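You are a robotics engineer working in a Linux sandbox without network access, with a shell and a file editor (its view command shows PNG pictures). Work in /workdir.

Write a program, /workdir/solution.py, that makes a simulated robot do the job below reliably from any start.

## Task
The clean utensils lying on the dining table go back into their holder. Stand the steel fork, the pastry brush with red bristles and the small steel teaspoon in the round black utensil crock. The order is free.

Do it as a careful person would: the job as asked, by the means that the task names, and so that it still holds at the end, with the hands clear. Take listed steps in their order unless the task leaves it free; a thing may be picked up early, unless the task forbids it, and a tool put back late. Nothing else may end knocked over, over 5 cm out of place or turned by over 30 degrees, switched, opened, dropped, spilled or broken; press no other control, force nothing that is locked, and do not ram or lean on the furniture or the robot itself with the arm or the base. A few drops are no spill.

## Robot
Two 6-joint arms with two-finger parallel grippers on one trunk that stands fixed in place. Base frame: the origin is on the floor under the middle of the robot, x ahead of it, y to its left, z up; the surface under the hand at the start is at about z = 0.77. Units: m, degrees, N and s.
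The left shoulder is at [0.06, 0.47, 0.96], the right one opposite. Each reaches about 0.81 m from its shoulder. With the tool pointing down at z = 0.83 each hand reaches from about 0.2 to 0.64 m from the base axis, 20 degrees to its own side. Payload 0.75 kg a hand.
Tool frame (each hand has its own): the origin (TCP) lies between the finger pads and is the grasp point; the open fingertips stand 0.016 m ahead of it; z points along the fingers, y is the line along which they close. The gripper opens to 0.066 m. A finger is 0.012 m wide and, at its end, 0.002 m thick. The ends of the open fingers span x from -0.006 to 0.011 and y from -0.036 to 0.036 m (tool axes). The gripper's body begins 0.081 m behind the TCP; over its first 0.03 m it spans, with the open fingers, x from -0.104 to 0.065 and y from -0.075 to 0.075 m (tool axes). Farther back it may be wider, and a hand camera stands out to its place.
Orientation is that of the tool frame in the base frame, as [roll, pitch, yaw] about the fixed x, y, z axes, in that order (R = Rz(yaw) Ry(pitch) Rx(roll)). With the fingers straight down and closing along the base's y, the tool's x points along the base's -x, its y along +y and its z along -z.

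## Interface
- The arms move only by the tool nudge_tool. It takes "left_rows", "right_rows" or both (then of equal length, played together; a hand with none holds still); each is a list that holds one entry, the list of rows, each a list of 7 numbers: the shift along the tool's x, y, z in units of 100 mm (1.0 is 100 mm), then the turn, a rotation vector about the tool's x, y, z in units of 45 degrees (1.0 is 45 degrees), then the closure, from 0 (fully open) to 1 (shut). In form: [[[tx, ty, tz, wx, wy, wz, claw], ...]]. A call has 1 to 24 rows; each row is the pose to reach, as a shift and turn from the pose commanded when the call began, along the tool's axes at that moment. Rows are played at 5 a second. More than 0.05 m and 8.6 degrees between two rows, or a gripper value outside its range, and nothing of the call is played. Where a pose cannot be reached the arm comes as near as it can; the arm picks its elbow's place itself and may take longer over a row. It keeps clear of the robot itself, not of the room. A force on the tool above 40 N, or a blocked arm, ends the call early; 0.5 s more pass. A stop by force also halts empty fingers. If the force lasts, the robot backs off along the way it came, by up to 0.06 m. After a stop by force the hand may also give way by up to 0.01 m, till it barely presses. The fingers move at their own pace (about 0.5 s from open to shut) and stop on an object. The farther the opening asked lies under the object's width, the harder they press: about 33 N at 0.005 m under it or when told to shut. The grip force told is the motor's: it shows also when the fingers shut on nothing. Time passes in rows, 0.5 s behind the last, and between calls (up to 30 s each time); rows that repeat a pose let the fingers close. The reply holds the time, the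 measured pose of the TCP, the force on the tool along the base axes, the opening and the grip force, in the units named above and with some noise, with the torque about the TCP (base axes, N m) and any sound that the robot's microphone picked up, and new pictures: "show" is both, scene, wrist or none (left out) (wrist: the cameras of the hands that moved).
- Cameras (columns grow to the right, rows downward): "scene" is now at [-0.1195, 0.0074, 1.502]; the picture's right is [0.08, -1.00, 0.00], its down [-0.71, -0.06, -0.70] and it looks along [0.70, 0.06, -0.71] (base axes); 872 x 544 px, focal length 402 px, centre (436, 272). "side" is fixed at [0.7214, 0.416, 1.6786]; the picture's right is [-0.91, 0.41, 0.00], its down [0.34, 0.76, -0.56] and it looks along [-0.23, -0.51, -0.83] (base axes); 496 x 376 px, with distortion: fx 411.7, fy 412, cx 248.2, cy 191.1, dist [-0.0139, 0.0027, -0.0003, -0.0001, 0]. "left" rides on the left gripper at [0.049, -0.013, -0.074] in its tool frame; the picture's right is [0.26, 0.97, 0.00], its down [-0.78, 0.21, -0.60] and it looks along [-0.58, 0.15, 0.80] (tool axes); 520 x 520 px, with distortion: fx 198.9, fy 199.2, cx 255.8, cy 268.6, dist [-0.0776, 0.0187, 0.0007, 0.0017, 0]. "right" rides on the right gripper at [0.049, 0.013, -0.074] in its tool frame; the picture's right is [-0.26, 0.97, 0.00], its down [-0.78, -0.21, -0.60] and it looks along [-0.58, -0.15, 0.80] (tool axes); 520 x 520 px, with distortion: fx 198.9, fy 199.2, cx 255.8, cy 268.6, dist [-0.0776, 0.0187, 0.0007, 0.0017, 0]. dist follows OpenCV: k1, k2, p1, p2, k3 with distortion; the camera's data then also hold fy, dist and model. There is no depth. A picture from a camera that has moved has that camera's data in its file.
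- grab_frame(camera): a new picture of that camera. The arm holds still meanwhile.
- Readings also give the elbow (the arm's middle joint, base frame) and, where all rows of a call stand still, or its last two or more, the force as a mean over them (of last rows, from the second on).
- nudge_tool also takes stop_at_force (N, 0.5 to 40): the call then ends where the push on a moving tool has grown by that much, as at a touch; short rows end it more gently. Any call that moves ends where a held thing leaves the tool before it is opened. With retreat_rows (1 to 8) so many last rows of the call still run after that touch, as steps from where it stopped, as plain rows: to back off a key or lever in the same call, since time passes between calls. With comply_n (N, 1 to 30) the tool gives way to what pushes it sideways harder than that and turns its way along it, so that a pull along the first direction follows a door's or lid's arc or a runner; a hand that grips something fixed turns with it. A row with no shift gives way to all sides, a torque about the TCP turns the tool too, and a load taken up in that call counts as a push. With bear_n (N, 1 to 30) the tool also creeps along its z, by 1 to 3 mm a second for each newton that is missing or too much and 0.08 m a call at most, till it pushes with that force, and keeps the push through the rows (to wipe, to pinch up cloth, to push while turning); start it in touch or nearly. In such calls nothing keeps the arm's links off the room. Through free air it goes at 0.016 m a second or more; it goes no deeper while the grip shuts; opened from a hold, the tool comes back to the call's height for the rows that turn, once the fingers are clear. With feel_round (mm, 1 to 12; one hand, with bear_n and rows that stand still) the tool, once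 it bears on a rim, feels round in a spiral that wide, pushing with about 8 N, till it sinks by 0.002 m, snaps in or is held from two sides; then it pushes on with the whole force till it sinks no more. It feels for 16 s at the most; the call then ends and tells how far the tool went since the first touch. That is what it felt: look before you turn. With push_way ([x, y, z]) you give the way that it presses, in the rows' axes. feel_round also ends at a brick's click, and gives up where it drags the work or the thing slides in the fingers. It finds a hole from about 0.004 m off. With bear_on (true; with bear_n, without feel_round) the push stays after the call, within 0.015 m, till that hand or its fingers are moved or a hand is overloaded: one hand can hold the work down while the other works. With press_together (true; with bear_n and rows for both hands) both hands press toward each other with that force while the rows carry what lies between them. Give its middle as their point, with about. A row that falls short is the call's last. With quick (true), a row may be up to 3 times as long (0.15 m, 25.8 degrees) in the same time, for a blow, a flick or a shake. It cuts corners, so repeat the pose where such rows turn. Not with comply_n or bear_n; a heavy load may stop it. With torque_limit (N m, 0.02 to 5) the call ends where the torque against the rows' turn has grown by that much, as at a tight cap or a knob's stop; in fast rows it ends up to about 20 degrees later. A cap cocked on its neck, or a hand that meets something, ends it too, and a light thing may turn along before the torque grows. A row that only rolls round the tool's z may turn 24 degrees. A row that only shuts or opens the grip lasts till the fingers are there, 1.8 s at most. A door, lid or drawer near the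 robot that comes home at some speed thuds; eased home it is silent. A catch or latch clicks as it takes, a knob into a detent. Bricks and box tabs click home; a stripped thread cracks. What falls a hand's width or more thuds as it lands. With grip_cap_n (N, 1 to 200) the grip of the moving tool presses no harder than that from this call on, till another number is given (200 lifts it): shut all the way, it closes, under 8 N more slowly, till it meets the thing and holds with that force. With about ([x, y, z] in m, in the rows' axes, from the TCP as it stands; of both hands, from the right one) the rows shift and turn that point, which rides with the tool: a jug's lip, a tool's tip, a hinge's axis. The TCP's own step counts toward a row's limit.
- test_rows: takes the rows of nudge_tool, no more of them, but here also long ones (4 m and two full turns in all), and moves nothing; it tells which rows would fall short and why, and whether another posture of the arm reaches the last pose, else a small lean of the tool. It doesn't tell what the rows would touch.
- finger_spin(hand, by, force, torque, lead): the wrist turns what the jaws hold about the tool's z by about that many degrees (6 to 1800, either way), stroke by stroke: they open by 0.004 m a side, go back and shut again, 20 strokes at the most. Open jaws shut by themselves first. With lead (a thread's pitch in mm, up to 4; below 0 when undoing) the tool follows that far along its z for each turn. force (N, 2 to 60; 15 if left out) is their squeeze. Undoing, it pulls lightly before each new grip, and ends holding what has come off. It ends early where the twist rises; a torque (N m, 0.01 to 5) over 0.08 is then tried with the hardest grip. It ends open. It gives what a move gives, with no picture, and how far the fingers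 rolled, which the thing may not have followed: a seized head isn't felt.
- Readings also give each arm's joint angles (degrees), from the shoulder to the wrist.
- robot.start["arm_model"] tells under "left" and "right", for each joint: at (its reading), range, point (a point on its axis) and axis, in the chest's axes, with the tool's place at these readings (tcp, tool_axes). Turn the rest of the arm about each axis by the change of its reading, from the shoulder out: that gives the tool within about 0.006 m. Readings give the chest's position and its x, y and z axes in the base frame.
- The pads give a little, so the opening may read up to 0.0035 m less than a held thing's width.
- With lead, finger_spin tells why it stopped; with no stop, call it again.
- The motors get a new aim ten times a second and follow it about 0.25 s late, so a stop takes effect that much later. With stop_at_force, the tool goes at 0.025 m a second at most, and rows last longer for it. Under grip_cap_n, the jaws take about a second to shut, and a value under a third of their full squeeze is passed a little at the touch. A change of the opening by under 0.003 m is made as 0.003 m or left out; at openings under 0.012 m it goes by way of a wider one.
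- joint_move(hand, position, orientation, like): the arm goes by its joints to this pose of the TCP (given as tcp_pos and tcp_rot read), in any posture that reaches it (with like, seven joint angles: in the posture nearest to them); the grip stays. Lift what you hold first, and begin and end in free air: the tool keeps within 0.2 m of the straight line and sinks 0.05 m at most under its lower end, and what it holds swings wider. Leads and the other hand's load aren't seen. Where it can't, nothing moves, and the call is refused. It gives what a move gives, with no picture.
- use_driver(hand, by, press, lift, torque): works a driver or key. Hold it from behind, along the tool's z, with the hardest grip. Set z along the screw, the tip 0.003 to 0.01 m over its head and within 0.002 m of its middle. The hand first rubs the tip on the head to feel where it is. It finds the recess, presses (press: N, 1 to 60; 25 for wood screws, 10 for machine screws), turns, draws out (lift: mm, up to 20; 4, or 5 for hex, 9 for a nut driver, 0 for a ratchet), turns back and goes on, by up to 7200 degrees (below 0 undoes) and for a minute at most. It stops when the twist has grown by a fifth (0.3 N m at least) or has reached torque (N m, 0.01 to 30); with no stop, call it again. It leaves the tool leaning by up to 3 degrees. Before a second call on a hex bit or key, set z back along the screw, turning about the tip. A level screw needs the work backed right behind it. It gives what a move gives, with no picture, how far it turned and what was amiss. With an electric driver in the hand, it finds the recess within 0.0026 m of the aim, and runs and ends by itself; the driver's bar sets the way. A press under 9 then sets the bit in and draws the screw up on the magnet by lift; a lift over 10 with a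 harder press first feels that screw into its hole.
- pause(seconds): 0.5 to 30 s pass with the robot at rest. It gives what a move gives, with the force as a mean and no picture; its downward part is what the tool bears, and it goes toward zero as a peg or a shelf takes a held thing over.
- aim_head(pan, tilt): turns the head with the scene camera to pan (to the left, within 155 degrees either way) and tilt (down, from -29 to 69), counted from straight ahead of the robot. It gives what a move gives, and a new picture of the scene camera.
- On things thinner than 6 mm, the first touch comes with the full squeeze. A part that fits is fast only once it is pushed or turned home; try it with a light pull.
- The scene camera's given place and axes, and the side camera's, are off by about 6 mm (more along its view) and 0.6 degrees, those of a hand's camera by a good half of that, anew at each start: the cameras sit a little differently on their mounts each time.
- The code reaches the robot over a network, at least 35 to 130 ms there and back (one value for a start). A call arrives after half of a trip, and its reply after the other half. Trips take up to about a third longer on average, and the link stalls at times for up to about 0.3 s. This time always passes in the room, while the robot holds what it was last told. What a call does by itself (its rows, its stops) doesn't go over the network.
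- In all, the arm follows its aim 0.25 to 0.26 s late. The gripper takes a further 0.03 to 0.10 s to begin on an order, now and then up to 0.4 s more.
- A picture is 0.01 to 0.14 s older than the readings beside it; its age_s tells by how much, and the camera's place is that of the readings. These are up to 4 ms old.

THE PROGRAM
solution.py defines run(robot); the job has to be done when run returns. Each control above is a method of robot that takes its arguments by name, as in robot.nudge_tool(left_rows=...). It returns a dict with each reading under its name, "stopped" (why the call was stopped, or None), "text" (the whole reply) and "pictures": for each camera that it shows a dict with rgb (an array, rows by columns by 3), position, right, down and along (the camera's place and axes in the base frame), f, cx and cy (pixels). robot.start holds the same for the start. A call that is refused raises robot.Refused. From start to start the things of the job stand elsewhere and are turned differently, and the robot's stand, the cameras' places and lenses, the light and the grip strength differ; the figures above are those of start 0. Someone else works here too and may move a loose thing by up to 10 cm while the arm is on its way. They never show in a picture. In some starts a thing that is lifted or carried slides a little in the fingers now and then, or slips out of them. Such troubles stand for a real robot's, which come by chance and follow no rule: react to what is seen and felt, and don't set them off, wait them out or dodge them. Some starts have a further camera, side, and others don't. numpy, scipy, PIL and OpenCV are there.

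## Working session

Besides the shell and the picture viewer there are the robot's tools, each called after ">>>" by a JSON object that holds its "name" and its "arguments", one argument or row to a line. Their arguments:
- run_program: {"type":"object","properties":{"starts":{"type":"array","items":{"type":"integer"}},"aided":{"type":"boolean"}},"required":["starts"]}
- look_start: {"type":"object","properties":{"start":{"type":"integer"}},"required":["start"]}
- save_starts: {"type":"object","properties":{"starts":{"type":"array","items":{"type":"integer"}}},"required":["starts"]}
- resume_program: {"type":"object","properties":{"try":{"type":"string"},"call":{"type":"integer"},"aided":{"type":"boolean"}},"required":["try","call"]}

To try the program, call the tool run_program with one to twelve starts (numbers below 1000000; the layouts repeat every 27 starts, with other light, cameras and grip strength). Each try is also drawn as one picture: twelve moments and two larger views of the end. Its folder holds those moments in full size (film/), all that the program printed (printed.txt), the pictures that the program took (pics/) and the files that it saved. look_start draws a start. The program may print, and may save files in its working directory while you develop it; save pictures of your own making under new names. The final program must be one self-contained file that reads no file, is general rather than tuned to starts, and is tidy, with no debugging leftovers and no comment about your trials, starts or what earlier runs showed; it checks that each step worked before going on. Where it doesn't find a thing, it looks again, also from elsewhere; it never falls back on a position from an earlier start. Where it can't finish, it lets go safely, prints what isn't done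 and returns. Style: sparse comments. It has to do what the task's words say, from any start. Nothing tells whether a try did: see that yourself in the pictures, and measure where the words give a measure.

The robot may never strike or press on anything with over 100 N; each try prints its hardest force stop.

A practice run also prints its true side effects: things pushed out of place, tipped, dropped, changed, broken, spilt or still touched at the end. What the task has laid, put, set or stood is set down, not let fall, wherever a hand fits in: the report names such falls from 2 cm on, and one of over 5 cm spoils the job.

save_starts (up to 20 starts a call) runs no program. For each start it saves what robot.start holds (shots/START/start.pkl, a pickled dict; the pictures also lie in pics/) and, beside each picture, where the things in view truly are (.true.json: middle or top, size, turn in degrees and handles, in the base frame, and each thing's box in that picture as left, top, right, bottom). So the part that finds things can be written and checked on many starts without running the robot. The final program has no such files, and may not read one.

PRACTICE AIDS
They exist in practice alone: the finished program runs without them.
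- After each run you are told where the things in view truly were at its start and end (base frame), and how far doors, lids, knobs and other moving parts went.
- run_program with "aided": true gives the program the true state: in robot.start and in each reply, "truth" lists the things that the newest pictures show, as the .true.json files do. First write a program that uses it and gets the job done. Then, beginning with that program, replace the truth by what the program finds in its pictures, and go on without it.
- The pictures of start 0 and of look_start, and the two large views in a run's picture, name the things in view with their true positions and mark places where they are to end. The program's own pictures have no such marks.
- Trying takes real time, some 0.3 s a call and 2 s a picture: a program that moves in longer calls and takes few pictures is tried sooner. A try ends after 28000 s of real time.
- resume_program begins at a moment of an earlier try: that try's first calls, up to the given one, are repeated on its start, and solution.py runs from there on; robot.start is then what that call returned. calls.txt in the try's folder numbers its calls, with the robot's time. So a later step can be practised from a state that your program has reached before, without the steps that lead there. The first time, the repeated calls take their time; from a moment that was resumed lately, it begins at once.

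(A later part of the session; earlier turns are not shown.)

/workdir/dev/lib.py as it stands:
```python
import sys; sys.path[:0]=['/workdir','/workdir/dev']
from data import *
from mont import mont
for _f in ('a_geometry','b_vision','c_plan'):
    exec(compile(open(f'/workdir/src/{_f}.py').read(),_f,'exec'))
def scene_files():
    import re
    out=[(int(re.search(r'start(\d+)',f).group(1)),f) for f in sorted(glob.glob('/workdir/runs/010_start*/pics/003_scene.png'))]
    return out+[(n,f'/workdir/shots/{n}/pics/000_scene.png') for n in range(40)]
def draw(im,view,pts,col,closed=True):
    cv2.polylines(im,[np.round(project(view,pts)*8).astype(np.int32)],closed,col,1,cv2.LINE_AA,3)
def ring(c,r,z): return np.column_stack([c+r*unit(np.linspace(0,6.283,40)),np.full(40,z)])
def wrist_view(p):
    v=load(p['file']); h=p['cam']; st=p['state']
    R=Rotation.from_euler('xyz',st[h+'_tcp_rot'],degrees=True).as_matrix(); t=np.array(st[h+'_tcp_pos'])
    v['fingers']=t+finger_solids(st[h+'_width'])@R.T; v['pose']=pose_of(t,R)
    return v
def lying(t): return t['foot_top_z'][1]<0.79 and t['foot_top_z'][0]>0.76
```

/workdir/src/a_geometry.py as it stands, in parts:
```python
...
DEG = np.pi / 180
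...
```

```bash
cd /workdir; cat >> tmp/f2.py <<'E'
print('outl')
for r,l,w,d in zip(rows,lag,way,dq):
    if abs(l[0])>0.6: print(r['run'],r['h'],np.round(r['q']/DEG),l,w,np.round(d/DEG))
E
python3 tmp/f2.py | sed -n '/^outl/,$p' | head -30
```

```text
outl
0 right [  3. -27. 101.   1. 105.   4.] [-1.95 -0.1   0.06  1.1  -0.4  -1.67] [-1. -1.  1. -1.  1. -1.] [ -27.  -79.   71.  -11.   20. -130.]
0 right [  5. -26. 102.   0. 105.   5.] [-0.95  0.83  0.24  0.76 -0.36 -0.4 ] [-1. -1.  1. -1.  1. -1.] [ -27.  -82.   72.  -11.   21. -132.]
0 right [  4. -27. 102.   1. 104.   5.] [-1.3  -0.41  0.33  0.88 -0.71 -0.93] [-1. -1.  1. -1.  1. -1.] [ -28.  -80.   71.   -9.   19. -135.]
0 right [  4. -26. 101.   1. 105.   4.] [-1.7   0.07  0.51  1.17 -0.83 -1.29] [-1. -1.  1. -1.  1. -1.] [ -28.  -78.   68.   -7.   20. -137.]
0 right [  5. -27. 101.   1. 105.   5.] [-1.5  -0.37  0.14  1.12 -0.26 -0.92] [-1. -1.  1. -1.  1. -1.] [-21. -36.  18.  -5.  17. -77.]
0 right [  6. -27. 102.   1. 105.   5.] [-0.74 -0.19  1.05  0.76 -0.67 -0.64] [-1. -1. -1.  1.  1. -1.] [-25. -68.  52. -13.  34.  46.]
0 right [  5. -27. 102.   1. 104.   4.] [-1.35 -0.48  1.18  0.98 -0.89 -0.92] [-1. -1. -1.  1.  1. -1.] [-26. -66.  49. -14.  36.  43.]
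0 right [  4. -27. 101.   1. 105.   4.] [-1.5  -0.46  1.18  1.06 -0.61 -0.99] [-1. -1. -1.  1.  1. -1.] [-28. -66.  47. -13.  38.  41.]
0 right [  5. -27. 102.   1. 105.   4.] [-1.3  -0.41  1.34  0.91 -0.6  -0.97] [-1. -1. -1.  1.  1. -1.] [-28. -65.  47. -13.  37.  39.]
1 left [  4. -27. 101.   1. 105.   5.] [-1.15 -0.1   0.98  0.76 -0.42 -1.16] [-1. -1. -1.  1.  1.  1.] [-21. -20.  -1.   3.  19.  46.]
1 right [  4. -28. 102.   1. 105.   4.] [-1.36 -0.16  1.    1.   -0.43 -1.25] [-1. -1. -1.  0.  1. -1.] [-39. -56.  36.   1.  21.  -7.]
2 right [  3. -27. 102.   1. 105.   4.] [-1.74  0.19  1.8   0.94 -0.71 -1.68] [-1. -1. -1. -1.  1. -1.] [-50. -75.  60.   1.  15.   9.]
2 right [  4. -26. 101.   1. 105.   4.] [-1.75 -0.16  1.59  1.1  -0.65 -1.71] [-1. -1. -1.  0.  1. -1.] [-49. -76.  62.   1.  14.   7.]
2 right [  3. -26. 101.   2. 105.   3.] [-2.65 -0.48  1.    1.7  -0.32 -2.23] [-1. -1. -1. -1.  1. -1.] [-49. -75.  72.   1.   4.   7.]
2 left [  4. -28. 103.   1. 104.   4.] [-1.5  -0.73  1.7   1.07 -0.97 -1.18] [-1. -1. -1.  1.  1. -1.] [-37. -86.  66.  30.  41. -52.]
2 right [  4. -27. 102.   1. 104.   4.] [-1.41 -0.04  0.3   1.14 -0.57 -0.98] [-1. -1.  1.  1.  1. -1.] [-46. -70.  71.   2.  14.   4.]
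2 right [  5. -27. 102.   1. 104.   5.] [-0.91 -0.23  0.83  0.84 -1.52 -0.93] [-1. -1.  1.  1.  1. -1.] [-26. -51.  69.   3.   9.   2.]
3 right [  4. -26. 102.   1. 105.   4.] [-1.2   0.6   1.81  0.81 -1.19 -0.95] [-1. -1. -1. -1.  1. -1.] [ -42.  -80.   69.   -9.   22. -130.]
3 right [  4. -27. 101.   1. 105.   4.] [-1.5   0.41  0.62  0.82 -0.25 -1.02] [-1. -1. -1. -1.  1. -1.] [ -43.  -80.   70.   -7.   19. -134.]
3 right [  4. -27. 101.   2. 105.   4.] [-1.9   0.03 -0.61  1.15  0.19 -1.36] [-1. -1.  1.  1.  1. -1.] [ -45.  -76.   73.    2.    2. -135.]
3 left [  6. -27. 101.   0. 105.   6.] [ 0.8   1.08  0.35 -0.23 -0.27  0.48] [-1. -1. -1.  1.  1. -1.] [-33. -83.  55.  13.  56. -18.]
5 right [  3. -26. 102.   1. 105.   3.] [-2.09  0.6   1.16  1.34 -0.78 -1.93] [-1. -1. -1.  1.  1. -1.] [-47. -76.  70.  -4.  37.  14.]
5 right [  4. -28. 102.   1. 105.   4.] [-1.09 -0.55  0.79  0.89 -0.97 -1.11] [-1. -1.  1.  1.  1. -1.] [-32. -67.  70.   1.  34.   4.]
5 left [  3. -27. 102.   1. 105.   4.] [-1.69 -0.06  0.78  1.08  0.11 -1.03] [-1. -1. -1.  1.  1. -1.] [-44. -70.  43.   4.  22.  24.]
5 left [  4. -27. 102.   1. 105.   4.] [-0.93 -0.37  1.16  0.71 -0.63 -0.98] [-1. -1. -1.  1.  1. -1.] [-26. -64.  31.   1.  28.   1.]
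5 right [  4. -27. 102.   2. 105.   4.] [-1.55  0.18  1.71  1.   -0.99 -1.14] [-1. -1. -1.  1.  1. -1.] [-50. -72.  70.   1.  41.   5.]
6 right [  4. -28. 101.   1. 105.   4.] [-0.99 -0.86  0.34  0.67 -0.91 -0.81] [-1. -1.  1.  1.  1. -1.] [-22. -65.  70.  -1.  37.   8.]
7 left [  6. -27. 101.   0. 105.   6.] [ 0.71  1.13  0.78 -0.07 -0.4  -0.05] [-1. -1. -1.  1.  1.  1.] [-35. -30.   2.   1.  25.  33.]
7 left [  4. -27. 102.   1. 105.   4.] [-1.31 -0.41  1.22  0.8  -0.66 -1.34] [-1. -1. -1.  1.  1. -1.] [-21. -89.  69. -31.  50.  58.]
```

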